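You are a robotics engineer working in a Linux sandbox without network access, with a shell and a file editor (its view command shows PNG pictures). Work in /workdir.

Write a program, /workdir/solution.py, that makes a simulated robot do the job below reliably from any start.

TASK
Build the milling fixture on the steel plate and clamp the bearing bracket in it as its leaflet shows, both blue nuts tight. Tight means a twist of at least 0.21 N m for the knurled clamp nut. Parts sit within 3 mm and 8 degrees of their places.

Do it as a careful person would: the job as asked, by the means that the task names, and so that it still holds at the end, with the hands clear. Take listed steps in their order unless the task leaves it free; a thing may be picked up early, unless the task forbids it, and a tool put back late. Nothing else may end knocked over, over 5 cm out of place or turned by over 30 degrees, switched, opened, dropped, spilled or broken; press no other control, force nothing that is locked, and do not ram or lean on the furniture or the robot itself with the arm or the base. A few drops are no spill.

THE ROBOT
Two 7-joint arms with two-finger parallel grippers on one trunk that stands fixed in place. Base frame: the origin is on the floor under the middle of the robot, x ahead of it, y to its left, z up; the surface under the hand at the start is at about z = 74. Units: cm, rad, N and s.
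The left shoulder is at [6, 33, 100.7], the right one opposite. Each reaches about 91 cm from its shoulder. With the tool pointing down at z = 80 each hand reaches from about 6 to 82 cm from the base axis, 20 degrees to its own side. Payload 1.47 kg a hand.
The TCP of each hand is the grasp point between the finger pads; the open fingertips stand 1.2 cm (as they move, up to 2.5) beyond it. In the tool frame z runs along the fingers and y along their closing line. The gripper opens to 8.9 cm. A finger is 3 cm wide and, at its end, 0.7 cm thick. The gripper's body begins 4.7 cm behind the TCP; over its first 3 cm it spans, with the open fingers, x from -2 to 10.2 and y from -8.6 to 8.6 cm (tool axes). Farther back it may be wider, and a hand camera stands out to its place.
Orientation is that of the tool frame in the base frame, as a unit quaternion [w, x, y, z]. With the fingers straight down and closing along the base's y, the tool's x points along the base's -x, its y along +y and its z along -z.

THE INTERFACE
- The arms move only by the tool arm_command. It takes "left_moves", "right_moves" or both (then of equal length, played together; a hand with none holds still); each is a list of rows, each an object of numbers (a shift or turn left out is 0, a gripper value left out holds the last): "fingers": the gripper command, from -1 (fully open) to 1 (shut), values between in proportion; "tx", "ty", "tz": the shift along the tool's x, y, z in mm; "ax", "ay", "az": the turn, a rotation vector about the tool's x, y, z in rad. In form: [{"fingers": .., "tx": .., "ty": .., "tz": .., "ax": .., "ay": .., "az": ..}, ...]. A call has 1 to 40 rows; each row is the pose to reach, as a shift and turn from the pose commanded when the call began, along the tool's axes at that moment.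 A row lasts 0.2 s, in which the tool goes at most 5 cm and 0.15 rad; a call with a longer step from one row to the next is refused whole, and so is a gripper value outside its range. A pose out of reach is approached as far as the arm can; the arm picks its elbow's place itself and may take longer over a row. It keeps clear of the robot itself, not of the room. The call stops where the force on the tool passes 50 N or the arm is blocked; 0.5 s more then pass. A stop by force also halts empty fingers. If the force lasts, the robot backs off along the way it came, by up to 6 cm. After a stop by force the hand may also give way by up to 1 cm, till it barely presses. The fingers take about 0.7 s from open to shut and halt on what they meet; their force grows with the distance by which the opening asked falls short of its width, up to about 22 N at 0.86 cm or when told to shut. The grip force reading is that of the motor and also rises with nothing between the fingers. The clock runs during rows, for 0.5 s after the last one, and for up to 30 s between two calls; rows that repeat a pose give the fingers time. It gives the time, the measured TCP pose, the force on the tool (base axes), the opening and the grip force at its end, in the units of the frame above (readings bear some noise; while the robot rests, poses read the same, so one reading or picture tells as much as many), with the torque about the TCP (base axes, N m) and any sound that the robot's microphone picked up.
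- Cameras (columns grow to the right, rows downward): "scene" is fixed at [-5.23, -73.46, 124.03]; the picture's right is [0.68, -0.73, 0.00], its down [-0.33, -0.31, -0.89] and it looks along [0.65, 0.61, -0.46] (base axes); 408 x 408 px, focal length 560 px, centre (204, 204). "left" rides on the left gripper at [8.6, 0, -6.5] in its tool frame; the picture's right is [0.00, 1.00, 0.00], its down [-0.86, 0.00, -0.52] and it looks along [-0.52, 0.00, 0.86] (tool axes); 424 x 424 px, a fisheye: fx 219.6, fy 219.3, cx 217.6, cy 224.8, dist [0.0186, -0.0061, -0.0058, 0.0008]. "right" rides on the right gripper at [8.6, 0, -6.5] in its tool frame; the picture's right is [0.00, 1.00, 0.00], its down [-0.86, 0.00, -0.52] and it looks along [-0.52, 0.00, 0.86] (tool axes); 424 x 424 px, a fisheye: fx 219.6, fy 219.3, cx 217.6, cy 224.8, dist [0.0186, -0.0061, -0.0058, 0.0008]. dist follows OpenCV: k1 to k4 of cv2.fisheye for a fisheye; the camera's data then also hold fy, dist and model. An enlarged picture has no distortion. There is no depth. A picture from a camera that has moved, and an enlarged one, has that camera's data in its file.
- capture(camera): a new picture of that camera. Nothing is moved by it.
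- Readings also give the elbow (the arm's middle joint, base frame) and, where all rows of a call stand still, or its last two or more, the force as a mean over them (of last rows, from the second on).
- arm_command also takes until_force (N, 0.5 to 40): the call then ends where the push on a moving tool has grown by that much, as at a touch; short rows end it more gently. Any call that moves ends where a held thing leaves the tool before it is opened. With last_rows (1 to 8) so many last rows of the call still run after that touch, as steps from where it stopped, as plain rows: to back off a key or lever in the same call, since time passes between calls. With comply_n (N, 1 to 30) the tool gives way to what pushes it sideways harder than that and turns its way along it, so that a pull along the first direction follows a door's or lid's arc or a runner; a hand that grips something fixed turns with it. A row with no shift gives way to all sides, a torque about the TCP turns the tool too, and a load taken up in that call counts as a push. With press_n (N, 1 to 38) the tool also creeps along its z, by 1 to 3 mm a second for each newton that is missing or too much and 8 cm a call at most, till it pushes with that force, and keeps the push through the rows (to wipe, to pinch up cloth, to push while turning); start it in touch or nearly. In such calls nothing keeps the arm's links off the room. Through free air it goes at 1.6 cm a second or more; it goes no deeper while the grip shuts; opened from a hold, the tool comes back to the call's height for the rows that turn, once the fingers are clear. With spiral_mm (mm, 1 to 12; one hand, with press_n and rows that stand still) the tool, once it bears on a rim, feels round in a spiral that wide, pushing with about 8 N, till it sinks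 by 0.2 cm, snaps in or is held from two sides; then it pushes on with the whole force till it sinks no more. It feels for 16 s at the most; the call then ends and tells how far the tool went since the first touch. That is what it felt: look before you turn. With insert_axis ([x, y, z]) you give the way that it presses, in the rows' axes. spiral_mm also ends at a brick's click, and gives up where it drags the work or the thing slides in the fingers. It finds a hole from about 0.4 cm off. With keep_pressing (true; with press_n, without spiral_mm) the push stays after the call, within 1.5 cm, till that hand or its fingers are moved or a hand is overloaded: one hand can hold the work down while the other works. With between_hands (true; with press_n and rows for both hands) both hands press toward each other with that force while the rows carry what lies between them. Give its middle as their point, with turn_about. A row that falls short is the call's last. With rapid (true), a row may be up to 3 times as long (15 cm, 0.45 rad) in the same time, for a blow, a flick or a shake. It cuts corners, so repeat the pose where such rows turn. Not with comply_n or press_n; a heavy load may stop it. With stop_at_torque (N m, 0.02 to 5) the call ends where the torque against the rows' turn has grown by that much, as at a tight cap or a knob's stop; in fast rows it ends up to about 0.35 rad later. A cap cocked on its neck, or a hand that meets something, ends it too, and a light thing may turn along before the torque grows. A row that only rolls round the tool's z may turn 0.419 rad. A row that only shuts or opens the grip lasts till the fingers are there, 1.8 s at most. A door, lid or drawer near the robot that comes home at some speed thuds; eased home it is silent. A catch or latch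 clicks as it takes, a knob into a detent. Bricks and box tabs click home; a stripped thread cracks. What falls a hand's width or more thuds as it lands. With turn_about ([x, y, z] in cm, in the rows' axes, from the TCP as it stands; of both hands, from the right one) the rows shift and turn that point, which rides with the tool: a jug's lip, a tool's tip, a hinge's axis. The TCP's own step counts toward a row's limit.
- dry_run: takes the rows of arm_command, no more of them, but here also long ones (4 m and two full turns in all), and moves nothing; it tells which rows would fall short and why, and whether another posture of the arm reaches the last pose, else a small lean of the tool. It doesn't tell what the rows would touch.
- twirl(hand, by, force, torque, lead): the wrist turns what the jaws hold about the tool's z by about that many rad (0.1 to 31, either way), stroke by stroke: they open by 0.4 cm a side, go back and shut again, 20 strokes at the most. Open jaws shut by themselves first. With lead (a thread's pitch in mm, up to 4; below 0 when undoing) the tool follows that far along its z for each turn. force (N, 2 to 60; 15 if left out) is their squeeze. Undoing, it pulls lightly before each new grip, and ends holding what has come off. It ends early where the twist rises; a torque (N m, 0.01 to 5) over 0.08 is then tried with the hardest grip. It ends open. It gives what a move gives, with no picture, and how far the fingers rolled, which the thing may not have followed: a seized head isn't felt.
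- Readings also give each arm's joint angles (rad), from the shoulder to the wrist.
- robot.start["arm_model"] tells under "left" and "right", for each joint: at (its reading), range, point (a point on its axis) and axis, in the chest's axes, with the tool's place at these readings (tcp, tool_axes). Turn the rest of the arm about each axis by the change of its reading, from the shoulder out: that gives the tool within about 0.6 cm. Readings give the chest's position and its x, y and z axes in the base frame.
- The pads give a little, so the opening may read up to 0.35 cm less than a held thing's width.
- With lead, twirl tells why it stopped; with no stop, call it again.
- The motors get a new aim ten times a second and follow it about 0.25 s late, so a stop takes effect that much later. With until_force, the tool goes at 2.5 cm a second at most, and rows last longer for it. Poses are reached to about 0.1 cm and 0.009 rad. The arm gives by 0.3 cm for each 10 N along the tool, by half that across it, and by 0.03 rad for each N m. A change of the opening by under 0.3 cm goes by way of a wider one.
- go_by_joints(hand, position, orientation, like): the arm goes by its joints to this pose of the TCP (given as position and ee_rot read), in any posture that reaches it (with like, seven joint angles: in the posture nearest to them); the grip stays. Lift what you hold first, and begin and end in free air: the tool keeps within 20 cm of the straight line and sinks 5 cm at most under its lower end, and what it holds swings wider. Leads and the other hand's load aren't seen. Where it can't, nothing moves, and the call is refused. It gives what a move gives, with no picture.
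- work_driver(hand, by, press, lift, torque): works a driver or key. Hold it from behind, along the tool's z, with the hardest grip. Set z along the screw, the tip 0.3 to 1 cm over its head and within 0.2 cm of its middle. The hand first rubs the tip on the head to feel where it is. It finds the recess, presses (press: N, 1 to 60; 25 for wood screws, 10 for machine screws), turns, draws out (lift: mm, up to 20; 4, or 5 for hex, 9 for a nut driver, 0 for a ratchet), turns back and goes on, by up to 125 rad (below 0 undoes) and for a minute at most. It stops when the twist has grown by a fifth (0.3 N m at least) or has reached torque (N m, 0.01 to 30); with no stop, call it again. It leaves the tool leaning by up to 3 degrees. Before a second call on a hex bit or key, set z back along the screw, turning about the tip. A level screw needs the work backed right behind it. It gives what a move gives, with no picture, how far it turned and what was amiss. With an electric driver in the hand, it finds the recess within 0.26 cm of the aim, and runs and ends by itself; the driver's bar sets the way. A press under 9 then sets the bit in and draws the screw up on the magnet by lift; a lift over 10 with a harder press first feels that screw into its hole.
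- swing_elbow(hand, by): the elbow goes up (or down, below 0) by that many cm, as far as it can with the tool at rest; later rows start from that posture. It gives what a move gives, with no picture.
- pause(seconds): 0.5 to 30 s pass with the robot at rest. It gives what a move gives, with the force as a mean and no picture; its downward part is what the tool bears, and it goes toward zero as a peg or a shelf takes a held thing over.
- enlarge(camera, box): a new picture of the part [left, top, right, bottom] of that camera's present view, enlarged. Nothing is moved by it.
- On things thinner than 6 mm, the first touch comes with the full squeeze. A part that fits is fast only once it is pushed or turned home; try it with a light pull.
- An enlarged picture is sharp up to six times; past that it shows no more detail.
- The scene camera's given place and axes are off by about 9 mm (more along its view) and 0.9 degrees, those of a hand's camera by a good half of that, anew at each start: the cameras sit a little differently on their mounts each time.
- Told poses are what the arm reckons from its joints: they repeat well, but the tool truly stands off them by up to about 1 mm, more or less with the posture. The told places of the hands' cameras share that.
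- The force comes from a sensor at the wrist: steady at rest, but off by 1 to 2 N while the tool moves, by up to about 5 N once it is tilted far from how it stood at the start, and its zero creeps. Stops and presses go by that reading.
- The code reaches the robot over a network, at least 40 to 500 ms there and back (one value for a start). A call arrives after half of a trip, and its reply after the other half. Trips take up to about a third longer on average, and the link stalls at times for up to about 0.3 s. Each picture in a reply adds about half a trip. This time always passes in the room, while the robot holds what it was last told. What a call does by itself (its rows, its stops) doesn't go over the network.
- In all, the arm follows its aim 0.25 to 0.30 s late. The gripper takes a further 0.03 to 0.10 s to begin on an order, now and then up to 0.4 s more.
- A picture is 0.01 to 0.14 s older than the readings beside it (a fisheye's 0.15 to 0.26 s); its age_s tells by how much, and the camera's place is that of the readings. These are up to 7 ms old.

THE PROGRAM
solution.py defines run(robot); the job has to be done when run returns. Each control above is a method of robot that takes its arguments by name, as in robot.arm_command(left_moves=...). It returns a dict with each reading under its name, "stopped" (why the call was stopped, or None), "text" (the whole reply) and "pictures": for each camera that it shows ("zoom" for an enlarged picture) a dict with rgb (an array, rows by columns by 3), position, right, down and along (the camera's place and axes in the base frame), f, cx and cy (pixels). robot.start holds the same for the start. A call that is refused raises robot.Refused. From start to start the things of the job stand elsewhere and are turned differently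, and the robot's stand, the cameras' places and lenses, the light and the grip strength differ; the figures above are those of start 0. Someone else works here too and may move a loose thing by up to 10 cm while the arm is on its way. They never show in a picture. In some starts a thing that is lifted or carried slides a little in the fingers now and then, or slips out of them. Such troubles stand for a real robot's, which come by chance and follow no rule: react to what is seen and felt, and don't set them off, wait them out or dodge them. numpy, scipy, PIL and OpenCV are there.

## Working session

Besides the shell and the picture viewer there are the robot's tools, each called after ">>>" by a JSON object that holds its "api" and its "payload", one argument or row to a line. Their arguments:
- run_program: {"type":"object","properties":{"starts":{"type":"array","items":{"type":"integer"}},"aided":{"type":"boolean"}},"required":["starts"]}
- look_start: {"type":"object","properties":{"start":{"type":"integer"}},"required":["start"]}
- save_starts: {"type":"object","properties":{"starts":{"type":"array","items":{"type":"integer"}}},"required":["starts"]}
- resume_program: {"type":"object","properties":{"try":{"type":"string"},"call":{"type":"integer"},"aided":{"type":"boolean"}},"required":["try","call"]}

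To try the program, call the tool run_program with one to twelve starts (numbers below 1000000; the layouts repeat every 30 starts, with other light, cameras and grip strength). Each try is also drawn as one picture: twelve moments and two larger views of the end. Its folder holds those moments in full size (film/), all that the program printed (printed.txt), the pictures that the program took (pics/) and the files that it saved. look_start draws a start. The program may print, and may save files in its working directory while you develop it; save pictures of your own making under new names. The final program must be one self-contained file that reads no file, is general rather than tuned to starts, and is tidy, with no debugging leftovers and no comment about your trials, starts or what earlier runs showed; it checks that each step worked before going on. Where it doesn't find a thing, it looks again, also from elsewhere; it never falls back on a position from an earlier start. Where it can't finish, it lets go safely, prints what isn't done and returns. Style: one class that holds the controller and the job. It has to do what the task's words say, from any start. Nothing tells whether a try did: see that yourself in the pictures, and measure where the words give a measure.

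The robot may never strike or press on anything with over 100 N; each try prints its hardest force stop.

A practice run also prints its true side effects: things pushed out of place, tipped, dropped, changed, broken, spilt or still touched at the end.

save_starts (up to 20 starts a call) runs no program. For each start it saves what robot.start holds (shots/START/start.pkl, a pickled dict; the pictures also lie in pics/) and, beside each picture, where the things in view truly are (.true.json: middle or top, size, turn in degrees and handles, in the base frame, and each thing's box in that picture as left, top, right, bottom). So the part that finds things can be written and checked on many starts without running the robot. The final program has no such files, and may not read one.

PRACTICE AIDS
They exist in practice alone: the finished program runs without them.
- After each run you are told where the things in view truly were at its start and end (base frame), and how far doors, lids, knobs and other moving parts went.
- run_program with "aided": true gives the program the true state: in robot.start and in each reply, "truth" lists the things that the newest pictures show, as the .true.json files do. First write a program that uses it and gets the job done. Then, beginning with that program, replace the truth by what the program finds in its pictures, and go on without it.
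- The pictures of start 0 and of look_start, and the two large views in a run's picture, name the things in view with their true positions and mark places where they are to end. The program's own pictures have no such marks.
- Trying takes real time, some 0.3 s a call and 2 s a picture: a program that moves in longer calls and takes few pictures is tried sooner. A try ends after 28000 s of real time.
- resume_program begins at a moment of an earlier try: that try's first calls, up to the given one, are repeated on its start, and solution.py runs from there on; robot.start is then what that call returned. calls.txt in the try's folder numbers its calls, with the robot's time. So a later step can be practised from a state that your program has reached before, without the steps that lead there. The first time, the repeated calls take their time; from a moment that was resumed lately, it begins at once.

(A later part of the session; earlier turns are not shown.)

```bash
cd /workdir && sed -n 441,860p dev/src/c_robot.py
```

```text
                    if remaining + 4 * drop < best.cost:
                        step = self.link(part, here, self.grasp_tables(part, raised(rest, drop), layers) if drop else between)
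                        step.cost, step.rest = step.cost + remaining + 4 * drop, raised(rest, drop)
                        best = min(best, step, key=lambda option: option.cost)
        return best

    def plan(self, kind, place):
        """The next move toward filling a place, if there is one: which part, by which hand and grasp, and where to."""
        steps = [self.plan_for(part, raised(self.plate @ place, kind.gap)) for part in self.loose(kind)]
        return min((step for step in steps if np.isfinite(step.cost)), key=lambda step: step.cost, default=None)

    # ------------------------------------------------------------ taking and placing

    def drag(self, part):
        """Draws a part toward open ground with the shut fingertips pressed on its top, if a hand can get there."""
        skin, layers = apply(part.pose, part.kind.skin), self.obstacles(part)
        top = skin[skin[:, 2] > skin[:, 2].max() - 0.15].mean(0)
        shares = spaced(0, 1, 0.25)

        def hindrance(way):
            swept = apply(invert(self.plate), skin + shares[:, None, None] * way + 0.4 * UP)
            rubbing = (swept[..., 2] < layers[(0, *map_cells(swept))]).mean()
            return 100 * rubbing + np.linalg.norm(swept[-1].mean(0) - (0, -12, BOARD))

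        way = min(ring((0, 0, 0), 4, 1.5)[:, :3], key=hindrance)
        tools = np.array([tool_pose([*top, heading, pitch, 0]) @ frame((1.3, 0, -fingertip(0)))
                          for heading, pitch in lattice(spaced(-2, 2, 0.2), spaced(0.2, 1, 0.1))])
        paths = [frame(share * way) @ tools for share in shares]
        room = sum(self.clearance_cost(layers, path, 0) for path in paths)
        costs = [(cost, hand, tool) for hand in SHOULDERS
                 for cost, tool in zip(room + sum(self.effort(hand, path) for path in paths), tools) if np.isfinite(cost)]
        for _, hand, tool in sorted(costs, key=lambda choice: choice[0])[:12]:
            if self.travel(raised(tool, 3), hand, [tool, frame(way) @ tool]):
                self.set_fingers(0)
                if not self.glide(raised(tool, -0.6), 0.15, until_force=3):
                    self.glide(frame(way) @ self.tool(), 0.2, press_n=4, insert_axis=self.downward())
                self.glide(raised(self.tool(), 3), 0.8)
                self.set_fingers(FULL_OPENING / 2)
                return

    def downward(self):
        return (-UP @ self.tool()[:3, :3]).tolist()

    def reach_for(self, step):
        """Puts the open fingers round a part, aiming by a last look. Gives the way back, or None if the part is gone."""
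        part, kind = step.part, step.part.kind
        closing = step.tool[:3, 1]
        away = UP - closing[2] * closing
        lowest = apply(step.tool, hand_points(step.width)[0])[:, 2].min()
        back = frame(away * max(apply(part.pose, kind.points)[:, 2].max() + 1.2 - lowest, 2.5) / away[2])
        if not self.travel(back @ step.tool, step.hand, [step.tool, step.target]):
            raise RuntimeError(f"the arm cannot take the {kind.name} that way")
        self.set_fingers(step.width + FINGER_PLAY)
        view = self.look(part.pose[:3, 3], kind.radius + 1.2)
        seen = locate(view, kind.shape, part.pose, [0.2, 0.2, 0.04, 0.01, 0.01, 0.01 if kind.round else 0.03])
        if apart(seen, part.pose) > 0.7 or clarity([view], kind, seen) < STILL_THERE:
            return None
        tool = seen @ invert(part.pose) @ step.tool
        part.pose, part.width = seen, step.width
        self.glide(back @ tool)
        if not self.glide(tool, 0.4, until_force=6) and apart(self.tool(), tool) > 0.25:
            self.barred.append((self.hand, step.tool))
            self.glide(back @ tool)
            return None
        part.grip = invert(self.tool()) @ tool @ invert(step.grasp)
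        return back @ tool

    def miss(self, part):
        """Forgets a part that was not as it seemed: it has been moved, or if it never showed well it was a mistake."""
        if part.shown < SURE:
            self.set_aside(part)
        else:
            self.lose(part, part.pose)

    def pick(self, step):
        part = step.part
        above = self.reach_for(step)
        if above is None:
            self.miss(part)
            raise RuntimeError(f"the {part.kind.name} is not as it was")
        self.set_fingers(0)
        if abs(self.reading("gripper_width") - step.width + 0.05) > 0.35:
            self.set_fingers(step.width + FINGER_PLAY)
            self.glide(above)
            self.miss(part)
            raise RuntimeError(f"the fingers missed the {part.kind.name}")
        self.held, part.origin = part, self.tool() @ part.grip
        part.grip[1, 3] = 0
        if not self.glide(above, 0.5, until_force=12):
            self.let_go(part)
            part.placed = any(apart(part.pose, self.plate @ place) < 1.2 for place in part.kind.places if part.kind.stroke)
            if not part.placed:
                self.barred.append((self.hand, step.tool))
                self.lose(part, part.pose)
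            raise RuntimeError(f"the {part.kind.name} is held fast")

    def check_hold(self):
        """Sees how the part really sits in the fingers, and tells how far that is from what was thought."""
        part, kind, tool = self.held, self.held.kind, self.tool()
        expected = tool @ part.grip
        view = self.look(expected[:3, 3], kind.radius + 1.2)
        turns = [(0, angle, 0) for angle in np.radians(np.arange(-42, 43, 6))]
        poses = [locate(view, kind.shape, raised(expected, -slide), [0.1, 0.08, 0.08, 0.005, 0.03, 0.005], tool[:3, :3])
                 for slide in (0, 0.4, 0.8)]
        poses.append(locate(view, kind.shape, expected, [0.4, 0.08, 0.3, 0.005, 0.05, 0.005], tool[:3, :3], turns))
        shown = np.array([clarity([view], kind, pose) for pose in poses])
        if shown.max() < 0.2:
            raise RuntimeError(f"the {kind.name} does not show in the fingers")
        aside = np.array([np.linalg.norm((pose - expected)[:2, 3]) for pose in poses])
        part.pose = poses[np.argmax(shown - np.minimum([0, 0.06, 0.06, 0.12] + 0.3 * aside, 0.13))]
        part.grip = invert(tool) @ part.pose
        return np.abs(apply(part.pose, kind.skin) - apply(expected, kind.skin)).max()

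    def carry(self, goal, height, stroke=0.0):
        """Brings the held part to this height over its goal, and gives the goal as turned to suit the hand."""
        part, kind = self.held, self.held.kind
        alike = spins(72) if kind.round else kind.alike
        tools = goal @ alike @ invert(part.grip)
        layers = self.obstacles(part)
        room = np.minimum(*(self.clearance_cost(layers, raised(tools, rise), part.width) + 8 * rise for rise in (0, 0.25)))
        for _ in range(5):
            costs = self.over_stroke(self.effort(self.hand, tools) + room + 20 * np.abs(alike[:, 2, 1]), stroke)
            best = costs.argmin()
            if np.isfinite(costs[best]) and self.travel(raised(tools[best], height), self.hand, [tools[best]]):
                return goal @ alike[best]
        raise RuntimeError(f"the arm cannot bring the {kind.name} there")

    def hover(self, goal, height, stroke=0.0):
        """Like carry, but comes anew if the part turns out to have slid in the fingers."""
        for _ in range(3):
            turned_goal = self.carry(goal, height, stroke)
            if self.check_hold() < 0.35:
                break
        return turned_goal

    def aim(self, goal):
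        """The tool pose that puts the held part at the goal, with as little turning as its shape allows."""
        part = self.held
        if part.kind.round:
            between = goal[:3, :3].T @ self.tool()[:3, :3] @ part.grip[:3, :3]
            goal = goal @ frame(axes=turn(z=np.arctan2(between[1, 0] - between[0, 1], between[0, 0] + between[1, 1])))
        return goal @ invert(part.grip)

    def let_go(self, part):
        self.held = None
        self.set_fingers(part.width + FINGER_PLAY)
        lowest = apply(self.tool(), hand_points(part.width)[0])[:, 2].min()
        self.glide(raised(self.tool(), max(apply(part.pose, part.kind.points)[:, 2].max() + 1.2 - lowest, 2)), 0.8)

    def set_down(self, rest, watching=True):
        """Puts the held part down on the bench, and looks how it has come to lie."""
        part = self.held
        rest = self.hover(rest, 1.5) if watching else self.carry(rest, 1.5)
        tool = self.aim(rest)
        self.glide(raised(tool, 0.5 if watching else 1.5))
        self.glide(raised(tool, -0.5), 0.06, until_force=3)
        part.pose = self.tool() @ part.grip
        self.let_go(part)
        self.lose(part, part.pose)
        self.identify(part.kind, self.over_bench(part.pose[:3, 3]))

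    def insert(self, place):
        """Puts the held part in its place on the plate, or starts it on its thread."""
        part, kind = self.held, self.held.kind
        entry = kind.entry - kind.gap
        for attempt in range(4):
            goal = self.hover(raised(self.plate @ place, kind.gap), entry + 0.8, kind.stroke)
            goal = self.plate_as_seen() @ invert(self.plate) @ goal
            tool = self.aim(goal)
            home = tool[2, 3] + (THREAD_LENGTH + 0.2 if kind.stroke else 0.25 + 0.6 * kind.gap + 2 * slant(goal))
            self.glide(raised(tool, entry + 0.4))
            self.glide(raised(tool, -0.3), 0.12, until_force=4 if kind.stroke else 6)
            if attempt and self.tool()[2, 3] > home:
                self.feel_in()
            if self.tool()[2, 3] < home + 0.1 * bool(kind.stroke) and (not kind.stroke or self.start_thread(part)):
                part.pose = raised(self.plate @ place, THREAD_LENGTH if kind.stroke else 0)
                self.let_go(part)
                part.placed = self.shows_in_place(part)
                if part.placed:
                    return
                self.lose(part, part.pose)
                raise RuntimeError(f"the {kind.name} does not show in its place")
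            self.glide(raised(self.tool(), tool[2, 3] + entry + 0.8 - self.tool()[2, 3]), 0.4)
        raise RuntimeError(f"the {kind.name} did not go home")

    def feel_in(self):
        self.play([self.commanded[self.hand]] * 3, press_n=9, spiral_mm=4, insert_axis=self.downward())
        self.commanded[self.hand] = course_of(self.tool(), self.commanded[self.hand][3])

    def shows_in_place(self, part):
        """Whether a part shows where it was put, if need be from other sides."""
        point, radius = part.pose[:3, 3], part.kind.radius + 1.2
        for offset in (None, *SIDE_VIEWS):
            view = self.view_from(point, offset, 0, radius, self.hand) if offset else self.look(point, radius)
            seen = locate(view, part.kind.shape, part.pose, [0.14, 0.14, 0.05, 0.02, 0.02, 0.03])
            if apart(seen, part.pose) < 0.45 and clarity([view], part.kind, seen) > STILL_THERE:
                return True
        return False

    # ------------------------------------------------------------ the nuts

    def round_nut(self, nut, headings):
        """Courses with the tool at these headings round a nut's axis, as it now stands to the nut."""
        return [np.r_[nut.pose[:3, 3] + turn(z=heading) @ nut.arm, heading, nut.lean] for heading in headings]

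    def take_bearings(self, nut):
        course = self.commanded[self.hand]
        nut.arm, nut.lean = turn(z=-course[3]) @ (course[:3] - nut.pose[:3, 3]), course[4:]

    def swing(self, nut, heading, pace=0.14, **options):
        """Turns the hand round a nut's axis to a heading. Tells whether it got there."""
        start = self.commanded[self.hand][3]
        headings = np.linspace(start, heading, int(abs(heading - start) / pace) + 2)
        return self.play(self.round_nut(nut, headings), **options, **({"rapid": True} if pace > 0.15 else {}))

    def stroke_limits(self, nut):
        """The first and last heading of the longest stroke that the arm can make from here round a nut."""
        now = self.commanded[self.hand]
        headings = now[3] + 0.1 * np.arange(-52, 53)
        tools = np.array([tool_pose(course) for course in self.round_nut(nut, headings)])
        room = self.clearance_cost(self.obstacles(nut), raised(tools, 0.15), nut.width)
        stretches = np.cumsum(~np.isfinite(arm_strain(self.hand, tools) + room) & (headings != now[3]))
        free = headings[stretches == stretches[52]][1:]
        for trim in (0.05, 0.15, 0.25, 0.35):
            first, last = np.quantile(np.r_[free, now[3]], (1 - trim, trim))
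            way = np.r_[np.linspace(now[3], first, 12), np.linspace(first, last, 20)]
            if first - last > 0.3 and self.reaches([now, *self.round_nut(nut, way)]):
                return first, last
        self.barred.append((self.hand, self.tool()))
        raise RuntimeError("the arm has no room to turn the nut")

    def load(self, nut):
        """The force on the tool, and the twist that it bears about a nut's axis."""
        force = np.array(self.reading("force"))
        return np.r_[force, self.reading("ft_torque")[2] + np.cross(self.tool()[:3, 3] - nut.pose[:3, 3], force)[2] / 100]

    def start_thread(self, nut):
        """Turns the held nut on the end of its stud under a light push, and tries by a light pull whether it has taken."""
        nut.pose = self.tool() @ nut.grip
        self.take_bearings(nut)
        heading = self.commanded[self.hand][3] - nut.kind.stroke
        self.swing(nut, heading, press_n=4, insert_axis=self.downward(), stop_at_torque=0.2)
        self.commanded[self.hand] = course_of(self.tool(), heading)
        before = self.tool()
        self.glide(raised(before, 1.2), 0.08, until_force=7)
        return apart(self.tool(), before) < 0.4

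    def torque_here(self, nut):
        return self.commanded[self.hand][3], self.load(nut)[3]

    def final_stroke(self, nut, first, last):
        """Turns a nut that is near its seat in small steps, up to the twist aimed at. Gives the most that it bore.
        The wrist's zero changes with the heading, so it is read with open fingers at both ends of the stroke."""
        def twists(readings, zeros):
            headings, torques = np.transpose(readings)
            return torques - np.interp(headings, *np.transpose(sorted(zeros)))

        zeros = [self.torque_here(nut)]
        self.swing(nut, min(first, zeros[0][0] + 1.2))
        zeros.append(self.torque_here(nut))
        self.set_fingers(0)
        readings = []
        for heading in np.arange(zeros[1][0], min(last, zeros[1][0] - 0.1), -0.035)[1:31]:
            self.swing(nut, heading)
            readings.append(self.torque_here(nut))
            if twists(readings, zeros)[-1] > TIGHTEN_TO:
                break
        self.set_fingers(nut.width + FINGER_PLAY)
        self.sink(nut, zeros[1][0])
        return twists(readings, [zeros[1], self.torque_here(nut)]).max()

    def running_stroke(self, nut, first, last):
        """Turns a free nut by a whole stroke, quickly while it is far from its seat. Tells whether it has come snug.
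        The force that goes with the grip shows how far the hand is off the nut's axis."""
        brisk = 0.3 if np.abs(nut.lean).max() < 0.05 else 0.14
        self.swing(nut, first, brisk)
        self.set_fingers(0)
        pace, torque = (brisk, 0.25) if nut.pose[2, 3] - NUT_SEAT > 0.28 else (0.14, 0.12)
        snug = not self.swing(nut, last, pace, stop_at_torque=torque)
        held = self.load(nut)
        self.set_fingers(nut.width + FINGER_PLAY)
        self.sink(nut, first)
        if not snug:
            nut.pose = frame((*np.clip(0.007 * (held - self.load(nut))[:2], -0.08, 0.08), 0)) @ nut.pose
        return snug

    def sink(self, nut, since):
        """Notes how far the nut has gone down its thread since the hand had that heading."""
        travel = THREAD_PITCH * (since - self.commanded[self.hand][3]) / (2 * np.pi)
        nut.pose = raised(nut.pose, -np.clip(nut.pose[2, 3] - NUT_SEAT, 0, max(travel, 0)))

    def tighten(self, nut):
        """Screws a started nut down stroke by stroke, and tightens it."""
        rise = nut.pose[2, 3] - NUT_SEAT
        tables = self.grasp_tables(nut, raised(nut.pose, -rise), self.obstacles(nut), nut.kind.stroke)
        step = self.link(nut, tables, tables)
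        step.tool = raised(step.tool, rise)
        if not np.isfinite(step.cost) or self.reach_for(step) is None:
            raise RuntimeError("the fingers did not get round the nut")
        self.take_bearings(nut)
        snug, nut.twist, good_strokes = nut.twist > 0.1, 0.0, 0
        try:
            for _ in range(60):
                if snug:
                    nut.twist = self.final_stroke(nut, *self.stroke_limits(nut))
                    snug, good_strokes = nut.twist > 0.1, good_strokes + (nut.twist > TIGHT + 0.04)
                else:
                    snug = self.running_stroke(nut, *self.stroke_limits(nut))
                if nut.twist > TIGHTEN_TO - 0.02 or good_strokes >= 3 and nut.twist > TIGHT + 0.04:
                    break
        finally:
            self.let_go(nut)
        if nut.twist < TIGHT + 0.04:
            raise RuntimeError("the nut did not come tight")
        nut.pose = raised(nut.pose, NUT_SEAT - nut.pose[2, 3])
        if not self.shows_in_place(nut):
            raise RuntimeError("the nut does not show on its seat")

    # ------------------------------------------------------------ the job

    def empty_hand(self):
        """After a step that failed: puts down what the hand still holds, to be looked for afresh."""
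        part = self.held
        upright, lying = self.resting_poses(part)
        for drop, rest in product((0, 0.5, 1.2), [*upright, part.origin, *lying]):
            if self.held:
                with suppress(RuntimeError):
                    self.set_down(raised(rest, drop), watching=False)
        if self.held:
            self.glide(raised(self.tool(), PLATE_TOP + TABLE - self.tool()[2, 3]), 0.3, until_force=3)
            part.pose = self.tool() @ part.grip
            self.let_go(part)
            self.lose(part, part.pose)

    def persist(self, tries, failure, step, *arguments):
        """Repeats a step while it raises or tells that there is more to do."""
        for _ in range(tries):
            try:
                if not step(*arguments):
                    return
            except RuntimeError as trouble:
                print(f"Trying again: {trouble}.")
                if self.held:
                    with suppress(RuntimeError):
                        self.empty_hand()
        raise RuntimeError(failure)

    def try_otherwise(self, kind):
        """With no way to take a part: first has the whole bench searched afresh, and the next time drags the part."""
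        self.barred = []
        for part in self.loose(kind):
            if self.was_awkward(part.pose[:3, 3]) and part.shown > SURE:
                self.lose(part, part.pose)
                self.drag(part)
            else:
                self.set_aside(part)

    def advance(self, kind, place):
        """Moves a part into a place, or nearer to it. Tells whether there is more to do."""
        if any(part.placed and part.kind is kind and apart(part.pose, self.plate @ place) < 1.2 for part in self.parts):
            return False
        if kind.name in self.last_seen and self.missing(kind) or not self.loose(kind):
            self.search(kind, place)
        step = self.plan(kind, place)
        if step is None:
            self.try_otherwise(kind)
            raise RuntimeError(f"no {kind.name} was found that a hand can take")
        self.pick(step)
        if step.rest is None:
            self.insert(place)
        else:
            self.set_down(step.rest)
        return True

    def prepare(self):
        for self.hand in ("left", "right", "left", "right"):
            if not self.parked():
                self.unwind()
        self.find_plate()
        for hand in ("left", "right"):
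            self.calibrate_camera(hand)
        views = self.survey(SURVEY)
        self.backdrop = backdrop(views, self.plate)
        self.take_stock(views, self.kit, patience=4)

    def nuts(self):
        return [part for part in self.parts if part.placed and part.kind.stroke]

    def report(self):
        for kind in self.kit:
            count = len(kind.places) - sum(part.placed for part in self.parts if part.kind is kind)
            if count:
                print(f"Not done: {count} x {kind.name} not in place.")
        twists = [nut.twist for nut in self.nuts()]
        print(f"Twist measured on the nuts (N m): {', '.join(f'{twist:.2f}' for twist in twists) or 'none'}.")
        if sum(twist >= TIGHT for twist in twists) < len(STUDS):
            print("Not done: not both nuts are tight.")

    def build(self):
        try:
            self.persist(3, "the bench could not be surveyed", self.prepare)
            for kind in self.kit:
                for place in kind.places:
                    self.persist(14, f"a {kind.name} could not be put in its place", self.advance, kind, place)
            for nut in self.nuts() + self.nuts()[:1]:
                self.persist(6, "a nut could not be tightened", self.tighten, nut)
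        except RuntimeError as trouble:
            print(f"Stopping: {trouble}.")
        try:
            self.persist(2, "a hand could not be parked", self.park)
        except RuntimeError as trouble:
            print(f"Not done: {trouble}.")
        self.report()


def run(robot):
    FixtureBuilder(robot).build()
```

```bash
cd /workdir && ls runs/017_start189 | head -20 && cat runs/017_start189/printed.txt | head -40; echo ------; grep -n -E '!!|dry:' runs/017_start189/log.txt | cut -c1-220 | head -40
```

```text
calls.txt
cases.pkl
film
film.png
joints.txt
log.txt
o000_identify.jpg
o001_identify.jpg
o002_identify.jpg
o003_identify.jpg
o004_identify.jpg
o005_identify.jpg
o006_identify.jpg
o007_identify.jpg
o008_identify.jpg
o009_identify.jpg
o010_identify.jpg
o011_identify.jpg
o012_identify.jpg
o013_identify.jpg
Twist measured on the nuts (N m): 0.40, 0.34.
placed 14 cpu 183 events 2
------
169:[ 499 c284]    dry: right hand would fall short: row 3, 4, 5, 6 (row 3: the arm is stretched; short by 16.1 cm and 0.279 rad; another posture of the arm reaches the last pose) J [ 1.    1.09 -0.78  0.97 -2.44 -1.3   
170:[ 499 c285]    dry: right hand would fall short: row 3, 4, 5, 6 (row 3: the arm is stretched; short by 15.9 cm and 0.559 rad; another posture of the arm reaches the last pose) J [ 1.    1.09 -0.78  0.97 -2.44 -1.3   
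171:[ 499 c286]    dry: right hand would fall short: row 3, 4, 5, 6, 7 (row 3: the arm is stretched; short by 6.2 cm and 0.332 rad; another posture of the arm reaches the last pose) J [ 1.    1.09 -0.78  0.97 -2.44 -1.3 
172:[ 499 c287]    dry: right hand would fall short: row 3, 4, 5, 6, 7, 8 (row 3: joint 7 at its end (1 is at the shoulder); short by 3.0 cm and 0.279 rad; another posture of the arm reaches the last pose) J [ 1.    1.09
173:[ 499 c288]    dry: right hand would fall short: row 3, 4, 5, 6, 7, 8 (row 3: joint 6, 7 at its end (1 is at the shoulder); short by 2.8 cm and 0.279 rad; another posture of the arm reaches the last pose) J [ 1.    1
174:[ 499 c288] !! carry [67.04 -2.48 77.75] T0 2.0 0.0 RAISED the arm cannot bring the heel post there
175:[ 499 c289]    dry: right hand would fall short: row 3, 4, 6 (row 3: the arm is stretched; short by 1.6 cm and 0.035 rad; another posture of the arm reaches the last pose) J [ 1.    1.09 -0.78  0.97 -2.44 -1.3   2.71
176:[ 499 c290]    dry: right hand would fall short: row 3, 4, 5, 6 (row 3: joint 6, 7 at its end (1 is at the shoulder); short by 1.4 cm and 0.105 rad; another posture of the arm reaches the last pose) J [ 1.    1.09 -0
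177:[ 499 c291]    dry: right hand would fall short: row 3, 4, 5 (row 3: joint 6 at its end (1 is at the shoulder); short by 1.3 cm and 0.035 rad; another posture of the arm reaches the last pose) J [ 1.    1.09 -0.78  0
178:[ 499 c292]    dry: right hand would fall short: row 4, 5, 6, 7 (row 4: joint 6, 7 at its end (1 is at the shoulder); short by 2.8 cm and 0.349 rad; another posture of the arm reaches the last pose) J [ 1.    1.09 -0
179:[ 499 c293]    dry: right hand would fall short: row 3, 4, 6 (row 3: the arm is stretched; short by 1.6 cm and 0.122 rad; another posture of the arm reaches the last pose) J [ 1.    1.09 -0.78  0.97 -2.44 -1.3   2.71
180:[ 499 c293] !! carry [54.04 -1.1  76.95] T0 1.5 RAISED the arm cannot bring the heel post there
188:[ 519 c306]    dry: right hand would fall short: row 7 (row 7: the arm is stretched; short by 16.2 cm and 0.0 rad; another posture of the arm reaches the last pose) J [ 1.21  0.96 -0.87  1.18 -2.44 -1.3   2.83]
```

```bash
cd /workdir && cat runs/017_start197/printed.txt | head -40; echo ------; grep -n -E '!!|dry:' runs/017_start197/log.txt | cut -c1-220 | head -40; cat dev/src/z_debug.py
```

```text
Twist measured on the nuts (N m): 0.55, 0.41.
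placed 14 cpu 298 events 4
------
74:[ 337 c192] !! pick pad[70.99 13.39 76.15] T0 left cost 0.8 w1.8 tool [70.99 13.39 78.85 -0.26  0.   -0.  ] rest - RAISED the rest pad is not as it was
99:[ 400 c221] !! advance pad [4.  0.  0.1] T0 RAISED no rest pad was found that a hand can take
107:[ 516 c270] !! advance pad [4.  0.  0.1] T0 RAISED no rest pad was found that a hand can take
387:[1019 c541] !! carry [62.13  4.36 81.82] T0 1.8 1.55 RAISED the clamp nut slipped out of the fingers
440:[1116 c597]    dry: left hand would fall short: row 4, 5, 6, 7, 8, 9 (row 4: joint 7 at its end (1 is at the shoulder); short by 1.0 cm and 0.14 rad; another posture of the arm reaches the last pose) J [ 0.29  1.33  
441:[1116 c598]    dry: left hand would fall short: row 4, 5, 6, 7, 8 (row 4: joint 7 at its end (1 is at the shoulder); short by 1.0 cm and 0.14 rad; another posture of the arm reaches the last pose) J [ 0.29  1.33  0.4


# ================= DEBUG (development only)
import time as _time, pickle as _pickle, traceback as _tb, functools as _ft
np.set_printoptions(precision=2, suppress=True, linewidth=220)
_log = open("log.txt", "w", buffering=1); _joints = open("joints.txt", "w", buffering=1); _STATE = None; _B = [None]; _n = [0]; _calls = [0]; _truth = {}; _events = []
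def L(*a):
    b = _B[0]; print("[%4.0f c%d]" % (b.readings.get("clock", 0), _calls[0]), *a, file=_log)
def short(x):
    b = _B[0]
    if isinstance(x, Record):
        if hasattr(x, "name"): return x.name.split()[-1]
        if hasattr(x, "part"): return "%s %s cost %.1f w%.1f tool %s rest %s" % (short(x.part), x.hand, x.cost, x.width, course_of(x.tool, 0), short(x.rest) if x.rest is not None else "-")
        if hasattr(x, "kind"): return short(x.kind) + short(x.pose)
        return "rec"
    if isinstance(x, np.ndarray) and x.shape == (4, 4): return "%s T%.0f" % (x[:3, 3], np.degrees(slant(x)))
    if isinstance(x, (tuple, float)): return str(np.round(x, 2))
    if isinstance(x, list): return "[%d]" % len(x)
    return str(x)
def overlay(views, shape, pose, tag):
    ims = []
    for v in views:
        im = np.uint8(np.clip(v.rgb[..., ::-1], 0, 255)).copy()
        for u in outline(v, shape, pose)[1]: cv2.circle(im, (int(u[0] + .5), int(u[1] + .5)), 1, (0, 255, 255), -1)
        im = cv2.resize(im, (360, 360), interpolation=cv2.INTER_AREA); cv2.putText(im, "%d %s" % (_n[0], tag), (3, 14), 0, .5, (255, 255, 255), 1); ims.append(im)
    cv2.imwrite("o%03d_%s.jpg" % (_n[0], tag.split()[0]), np.hstack(ims)); _n[0] += 1
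    return _n[0] - 1
def near_truth(kind, pose):
    ts = [t for t in _truth.get("now", []) if t["name"].split()[-1] == kind.name.split()[-1]]
    if not ts: return ""
    t = min(ts, key=lambda t: np.linalg.norm(pose[:3, 3] - t["centre"])); return "err %s trueT%d" % (pose[:3, 3] - t["centre"], t["tilt"])
_where = [""]
_clarity = clarity; _cases = []; _make_view = make_view
def make_view(picture, tool, width, mount, white):
    v = _make_view(picture, tool, width, mount, white); v.raw = dict(key=(list(picture["position"]), picture["f"], picture["cx"]), tool=tool, width=width, mount=mount, white=white); return v
def clarity(views, kind, pose):
    c = _clarity(views, kind, pose); s = support(views, kind.shape, pose).mean()
    n = overlay(views, kind.shape, pose, "%s %s %.2f %.2f" % (_where[-1], short(kind), s, c))
    L("   shows#%d" % n, _where[-1], short(kind), short(pose), "%.2f" % s, "/%.2f" % c, "LOW" if c < 0.42 else "", near_truth(kind, pose))
    _cases.append(dict(n=n, where=_where[-1], kind=kind.name, pose=pose, views=[v.raw for v in views], plate=_B[0].plate, point=_point[0], truth=_truth.get("now")))
    return c
_point = [None]; _rec = FixtureBuilder.recognise
def _rec2(self, views, kind, point): _point[0] = point; return _rec(self, views, kind, point)
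FixtureBuilder.recognise = _rec2
class Spy:
    def __init__(s, r): s.r = r; s.start = r.start; s.Refused = r.Refused
    def __getattr__(s, name):
        def f(**k):
            r = getattr(s.r, name)(**k); _calls[0] += 1; h = _B[0].hand
            if "truth" in r and name in ("enlarge", "capture"): _truth["now"] = r["truth"]
            if h + "_joint angles" in r: print(_calls[0], h, _where[-1], np.array(r[h + "_position"]), np.array(r[h + "_joint angles"]), np.array(r[h + "_elbow"]), file=_joints)
            opts = {a: b for a, b in k.items() if "moves" not in a}
            if name == "dry_run":
                if any("short" in key for key in r): L("   dry:", r["text"][:400].replace("\n", " "), "J", np.array(_B[0].reading("joint angles")))
            elif name != "enlarge" and (opts or r.get("stopped")):
                L("    ", name, opts, "->", np.array(r[h + "_position"]), "F", np.array(r[h + "_force"]), "M", np.array(r[h + "_ft_torque"]), "w", r[h + "_gripper_width"], "g", r[h + "_grasp_force"], "|", str(r.get("stopped"))[:70])
            odd = {a: b for a, b in r.items() if not a.startswith(("left_", "right_", "chest", "left joints", "right joints", "stopped")) and a not in ("text", "pictures", "clock", "truth")}
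            if odd and name not in ("dry_run", "enlarge"): L("   ODD", str(odd)[:260])
            return r
        return f
def _wrap(name):
    f = getattr(FixtureBuilder, name)
    def g(self, *a, **k):
        t = _time.process_time(); _where.append(name)
        try: r = f(self, *a, **k)
        except RuntimeError as e:
            if not hasattr(e, "told"): e.told = 1; L("!!", name, *map(short, a), "RAISED", e); _events.append("%.0f:%s" % (self.readings["clock"], e))
            raise
        finally: _where.pop()
        extra = ""
        if name == "plate_as_seen": extra = "shift %s rot %s" % ((r - self.plate)[:3, 3], 100 * Rotation.from_matrix(r[:3, :3] @ self.plate[:3, :3].T).as_rotvec())
        if name in ("check_hold", "pick") and self.held: extra = "grip %s axis %s w %.2f" % (self.held.grip[:3, 3], self.held.grip[:3, 2], self.reading("gripper_width"))
        if name == "carry": extra = "course %s" % self.commanded[self.hand]
        if name == "aim": extra = "course %s" % course_of(r, 0)
        if name == "stroke_limits": extra = "nut %s" % a[0].pose[:3, 3]
        if name == "calibrate_camera": extra = "%s %s" % (self.plate[:3, 3], self.mount[self.hand][:3, 3])
        if name == "load": L("    load", r, "w", self.reading("gripper_width"), "h %.2f" % self.commanded[self.hand][3]); return r
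        if name == "advance" and not r: return r
        if name == "pick": extra += " F %s" % np.array(self.reading("force"))
        L(name, *map(short, a), "=>", short(r) if r is not None else "", extra, "cpu%.1f" % (_time.process_time() - t))
        if name in ("advance", "prepare", "tighten"): _save(self)
        return r
    setattr(FixtureBuilder, name, g)
def _save(b):
    st = {k: v for k, v in b.__dict__.items() if k not in ("robot", "kit", "parts", "readings", "held", "bench", "floor", "prepare")}
    st["parts"] = [dict(p.__dict__, kind=b.kit.index(p.kind) if 0 else [k.name for k in b.kit].index(p.kind.name)) for p in b.parts]
    st["held"] = next((i for i, p in enumerate(b.parts) if p is b.held), None); st["calls"] = _calls[0]; st["readings"] = {k: v for k, v in b.readings.items() if k not in ("pictures", "text", "truth")}
    st["backdrop"] = st["backdrop"].astype(np.float16); st["lens"] = {h: dict(p, rgb=p["rgb"][:, :1]) for h, p in b.robot.start["pictures"].items()}
    import zlib; open("state_%d.z" % _calls[0], "wb").write(zlib.compress(_pickle.dumps(st))); L("saved state", _calls[0])
def _load(robot):
    import zlib, base64
    st = _pickle.loads(zlib.decompress(base64.b64decode(_STATE))); spy = Spy(robot)
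    spy.start = dict(st.pop("readings"), **robot.start); spy.start["pictures"] = st.pop("lens"); _calls[0] = st.pop("calls")
    spy.start.setdefault("arm_model", {h: {"axis": [[0, 0, 1]] * 7} for h in SHOULDERS})
    b = FixtureBuilder(spy); held = st.pop("held"); b.__dict__.update(st); b.backdrop = b.backdrop.astype(np.float32)
    b.parts = [Record(**dict(p, kind=b.kit[p["kind"]])) for p in st["parts"]]; b.held = None if held is None else b.parts[held]
    b.prepare = lambda: None
    return b
_main = lambda b: b.build()
for _name in ("find_plate calibrate_camera identify search plan reach_for pick check_hold carry aim set_down plate_as_seen insert feel_in shows_in_place advance prepare "
              "tighten start_thread load final_stroke drag stroke_limits unwind".split()):
    if hasattr(FixtureBuilder, _name): _wrap(_name)
_print = print
def run(robot):
    global print
    b = _load(robot) if _STATE else FixtureBuilder(Spy(robot)); _B[0] = b
    print = lambda *a, **k: _print(*a, **k) if k or not str(a[0]).startswith("Trying") else None
    try: _main(b)
    except Exception: _print(_tb.format_exc()[-300:]); L(_tb.format_exc())
    _pickle.dump(_cases, open("cases.pkl", "wb"))
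    _print("placed", sum(p.placed for p in b.parts), "cpu %.0f" % _time.process_time(), "events", len(_events))
```

```bash
cd /workdir && sed -n 155,215p runs/017_start189/log.txt | grep -v 'dry:' | cut -c1-230; echo; grep -n -E '^(27[0-9]|28[0-9]|29[0-9]|30[0-9]|31[0-9]) ' runs/017_start189/joints.txt | cut -c1-200
```

```text
[ 473 c270] plate_as_seen => [ 67.03 -13.11  76.81] T0 shift [-0.02 -0.03  0.01] rot [-0.11  0.03 -0.01] cpu0.3
[ 473 c270] aim [ 65.23 -11.91  77.76] T0 => [ 63.2  -12.61  79.76] T130 course [ 63.2  -12.61  79.76   0.35   0.87  -0.01] cpu0.0
[ 475 c272]      arm_command {'until_force': 6} -> [ 63.24 -12.6   79.96] F [-1.   0.7  0.5] M [-0.06  0.01 -0.08] w 0.96 g 27.4 | stopped in row 16 (right hand): the force on the tool changed by as mu
[ 482 c275]    shows#49 shows_in_place pin [ 65.25 -11.89  77.77] T0 0.86 /0.86  err [ 0.05 -0.09  0.07] trueT0
[ 482 c275] shows_in_place pin[ 65.25 -11.88  77.75] T0 => True  cpu0.1
[ 482 c275] insert [-1.2  -1.8   0.95] T0 =>   cpu1.1
[ 482 c275] advance pin [-1.2  -1.8   0.95] T0 => True  cpu3.1
[ 482 c275] saved state 275
[ 482 c275] plan post [-10.6    0.     0.95] T0 => post[47.86  2.5  77.08] T0 right cost 0.5 w2.0 tool [47.86  2.5  79.23  0.79 -0.   -0.  ] rest -  cpu4.6
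[ 492 c279]    shows#50 reach_for post [47.82  2.37 77.09] T0 0.73 /0.85  err [ 0.02 -0.03  0.09] trueT0
[ 493 c281]      arm_command {'until_force': 6} -> [47.77  2.38 79.2 ] F [-0.6  0.3  0.7] M [-0.04 -0.08  0.  ] w 3.08 g 0.1 | None
[ 496 c281] reach_for post[47.82  2.37 77.09] T0 right cost 0.5 w2.0 tool [47.86  2.5  79.23  0.79 -0.   -0.  ] rest - => [47.81  2.36 82.94] T180  cpu0.2
[ 497 c283]      arm_command {'until_force': 12} -> [47.84  2.33 82.93] F [-0.5  0.6  0.5] M [-0.07 -0.07  0.  ] w 2.0 g 27.7 | None
[ 499 c283] pick post[47.82  2.37 77.09] T0 right cost 0.5 w2.0 tool [47.86  2.5  79.23  0.79 -0.   -0.  ] rest - =>  grip [0.02 0.   2.11] axis [-0.01  0.   -1.  ] w 2.00 F [-0.5  0.6  0.5] cpu0.3
[ 499 c288] !! carry [67.04 -2.48 77.75] T0 2.0 0.0 RAISED the arm cannot bring the heel post there
[ 499 c293] !! carry [54.04 -1.1  76.95] T0 1.5 RAISED the arm cannot bring the heel post there
[ 504 c295] carry [47.84  2.33 77.12] T1 1.5 => [47.84  2.33 77.12] T1 course [47.81  2.32 80.73  0.7   0.    0.  ] cpu0.2
[ 504 c295] aim [47.84  2.33 77.12] T1 => [47.81  2.31 79.23] T180 course [47.81  2.31 79.23  0.7   0.    0.  ] cpu0.0
[ 505 c297]      arm_command {'until_force': 3} -> [47.85  2.32 79.25] F [-0.5  0.5  1.3] M [-0.04 -0.1   0.01] w 2.0 g 27.5 | stopped in row 29 (right hand): the force on the tool changed by as mu
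[ 519 c305]    shows#51 identify post [47.83  2.33 77.07] T0 0.75 /0.87  err [ 0.03 -0.07  0.07] trueT0
[ 519 c305] identify post [47.88  2.34 75.8 ] =>   cpu3.8
[ 519 c305] set_down [47.84  2.33 77.12] T1 =>   cpu4.0
[ 519 c305] plan post [-10.6    0.     0.95] T0 => post[47.83  2.33 77.07] T0 right cost 0.7 w2.0 tool [48.26  2.76 78.97  0.79  0.    0.  ] rest -  cpu4.2
[ 532 c310]      go_by_joints {'hand': 'right', 'position': [45.0, -56.0, 100.0], 'orientation': [0.0, 0.9650925008813304, -0.2619092681495244, 0.0], 'like': [-0.53, 0.1, 0, 1.9, 0, 1.3, 0]} -> [ 44.96 -55.97  99.97] F [-0.7  0.6 
[ 536 c310] unwind =>   cpu0.0
[ 542 c314]    shows#52 reach_for post [47.91  2.34 77.07] T0 0.76 /0.88  err [ 0.11 -0.06  0.07] trueT0
[ 543 c316]      arm_command {'until_force': 6} -> [48.4   2.78 79.02] F [-0.5  0.4  0.9] M [-0.06 -0.05  0.  ] w 3.08 g 0.1 | None
[ 546 c316] reach_for post[47.91  2.34 77.07] T0 right cost 0.7 w2.0 tool [48.26  2.76 78.97  0.79  0.    0.  ] rest - => [48.33  2.76 82.92] T180  cpu0.5
[ 547 c318]      arm_command {'until_force': 12} -> [48.34  2.73 82.96] F [-0.4  0.5  0.2] M [-0.06 -0.05  0.  ] w 2.0 g 28.3 | None
[ 549 c318] pick post[47.91  2.34 77.07] T0 right cost 0.7 w2.0 tool [48.26  2.76 78.97  0.79  0.    0.  ] rest - =>  grip [-0.67  0.    1.95] axis [-0.  0. -1.] w 2.00 F [-0.4  0.5  0.2] cpu0.5
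[ 552 c320] carry [67.04 -2.48 77.75] T0 2.0 0.0 => [67.04 -2.48 77.75] T0 course [67.55 -2.05 81.7   0.7  -0.   -0.  ] cpu0.2
[ 552 c321]    shows#53 check_hold post [67.14 -2.51 79.77] T0 0.57 /0.69  err [ 0.14 -0.01  0.17] trueT1
[ 552 c321]    shows#54 check_hold post [66.86 -2.73 79.34] T0 0.46 /0.58  err [-0.14 -0.23 -0.26] trueT1
[ 552 c321]    shows#55 check_hold post [67.17 -2.41 78.93] T0 0.26 /0.34 LOW err [ 0.17  0.09 -0.67] trueT1
[ 552 c321]    shows#56 check_hold post [67.   -2.63 79.58] T2 0.58 /0.70  err [ 0.   -0.13 -0.02] trueT1
[ 552 c321] check_hold => 0.09 grip [-0.61  0.06  1.92] axis [-0.01  0.   -1.  ] w 2.00 cpu0.5
[ 552 c322] plate_as_seen => [ 67.13 -13.11  76.83] T0 shift [ 0.07 -0.03  0.02] rot [0.02 0.05 0.06] cpu0.3
[ 552 c322] aim [67.1  -2.51 77.78] T0 => [67.54 -2.06 79.7 ] T179 course [67.54 -2.06 79.7   0.7  -0.01 -0.  ] cpu0.0
[ 554 c324]      arm_command {'until_force': 6} -> [67.58 -2.03 79.87] F [-0.2  1.2  1. ] M [-0.03 -0.08  0.  ] w 2.0 g 28.1 | stopped in row 17 (right hand): the force on the tool changed by as mu
[ 561 c327]    shows#57 shows_in_place post [67.02 -2.54 77.8 ] T1 0.70 /0.82  err [ 0.02 -0.14 -0.  ] trueT0
[ 561 c327] shows_in_place post[67.04 -2.48 77.75] T0 => True  cpu0.1
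[ 561 c327] insert [-10.6    0.     0.95] T0 =>   cpu1.1
[ 561 c327] advance post [-10.6    0.     0.95] T0 => True  cpu5.7
[ 561 c327] saved state 327
[ 561 c327] plan post [10.6   0.    0.95] T0 => post[74.03  7.21 76.95] T0 right cost 1.0 w2.0 tool [73.39  7.03 78.99  0.26  0.35 -0.  ] rest -  cpu1.1
[ 566 c331]    shows#58 reach_for post [74.01  6.98 76.98] T0 0.73 /0.85  err [ 0.01 -0.12 -0.02] trueT0
[ 568 c333]      arm_command {'until_force': 6} -> [73.39  6.81 79.01] F [-0.6  0.1  0.3] M [-0.02 -0.06 -0.03] w 3.04 g 0.0 | None
[ 571 c333] reach_for post[74.01  6.98 76.98] T0 right cost 1.0 w2.0 tool [73.39  7.03 78.99  0.26  0.35 -0.  ] rest - => [73.36  6.81 83.03] T160  cpu0.2
[ 572 c335]      arm_command {'until_force': 12} -> [73.34  6.79 83.04] F [-0.7  0.3 -0.4] M [-0.05 -0.09 -0.04] w 2.0 g 28.2 | None
[ 574 c335] pick post[74.01  6.98 76.98] T0 right cost 1.0 w2.0 tool [73.39  7.03 78.99  0.26  0.35 -0.  ] rest - =>  grip [-0.1   0.    2.13] axis [ 0.34 -0.   -0.94] w 2.00 F [-0.7  0.3 -0.4] cpu0.2

129:271 right insert [ 63.17 -12.63  81.3 ] [-0.18  0.55  0.49  1.97 -2.75  0.21  2.5 ] [ 25.49 -33.99 123.22]
130:272 right insert [ 63.24 -12.6   79.96] [-0.23  0.6   0.55  1.98 -2.75  0.27  2.46] [ 26.39 -35.01 122.3 ]
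131:273 right insert [ 63.24 -12.61  79.96] [-0.23  0.6   0.55  1.98 -2.75  0.27  2.46] [ 26.39 -35.01 122.3 ]
132:274 right insert [ 63.21 -12.61  83.67] [-0.23  0.51  0.54  1.98 -2.67  0.18  2.42] [ 24.37 -34.59 123.98]
133:277 right reach_for [47.84  2.6  82.92] [ 0.98  1.11 -0.76  0.92 -2.45 -1.32  2.73] [ 24.6  -11.81 110.29]
134:278 right reach_for [47.85  2.59 82.9 ] [ 0.98  1.11 -0.76  0.92 -2.45 -1.32  2.73] [ 24.6  -11.81 110.29]
135:280 right reach_for [47.83  2.35 82.91] [ 0.99  1.09 -0.76  0.97 -2.46 -1.3   2.72] [ 24.22 -11.79 110.91]
136:281 right reach_for [47.77  2.38 79.2 ] [ 1.    1.13 -0.75  1.   -2.44 -1.23  2.7 ] [ 24.28 -11.29 109.7 ]
137:282 right pick [47.79  2.33 79.23] [ 1.    1.12 -0.74  1.02 -2.43 -1.23  2.69] [ 24.3 -11.4 109.9]
138:283 right pick [47.84  2.33 82.93] [ 1.    1.09 -0.78  0.97 -2.44 -1.3   2.71] [ 24.21 -11.69 110.92]
139:295 right carry [47.79  2.36 80.74] [ 1.01  1.11 -0.79  1.01 -2.4  -1.26  2.77] [ 24.01 -11.3  110.29]
140:296 right set_down [47.79  2.34 80.73] [ 1.01  1.11 -0.79  1.01 -2.41 -1.26  2.77] [ 24.01 -11.3  110.29]
141:297 right set_down [47.85  2.32 79.25] [ 1.01  1.13 -0.79  1.02 -2.4  -1.23  2.76] [ 24.09 -11.2  109.71]
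142:298 right set_down [47.85  2.32 79.24] [ 1.01  1.13 -0.78  1.02 -2.4  -1.23  2.76] [ 24.09 -11.2  109.71]
143:299 right set_down [47.84  2.34 82.99] [ 1.01  1.1  -0.81  0.98 -2.4  -1.31  2.77] [ 23.91 -11.5  110.89]
144:301 right identify [49.07 -3.83 86.77] [ 0.99  0.95 -0.85  1.18 -2.45 -1.3   2.63] [ 23.51 -13.59 114.91]
145:304 right identify [41.99  4.59 86.77] [ 1.21  0.96 -0.87  1.18 -2.44 -1.3   2.83] [ 18.9  -10.22 114.78]
146:309 right reach_for [ 44.89 -56.   100.04] [ 0.14  0.73 -1.24  1.39 -2.45 -1.5   2.62] [ 27.39 -34.88 121.32]
147:310 right unwind [ 44.96 -55.97  99.97] [-0.44 -0.08 -0.09  2.03 -0.01  1.19  0.01] [  8.4  -34.7  130.29]
148:312 right reach_for [48.27  2.79 82.97] [ 0.26  0.49  0.5   1.86 -0.3   0.86  0.12] [ 22.7  -26.03 124.31]
149:313 right reach_for [48.28  2.8  82.98] [ 0.26  0.49  0.5   1.86 -0.3   0.86  0.12] [ 22.7  -26.03 124.31]
150:315 right reach_for [48.28  2.8  82.98] [ 0.26  0.49  0.5   1.86 -0.3   0.86  0.12] [ 22.7  -26.03 124.31]
151:316 right reach_for [48.4   2.78 79.02] [ 0.26  0.57  0.49  1.87 -0.38  0.78  0.16] [ 24.5 -25.6 122.8]
152:317 right pick [48.4   2.79 79.04] [ 0.25  0.57  0.5   1.87 -0.38  0.78  0.16] [ 24.5 -25.6 122.8]
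153:318 right pick [48.34  2.73 82.96] [ 0.23  0.5   0.53  1.86 -0.33  0.86  0.13] [ 22.9 -26.3 124.2]
```

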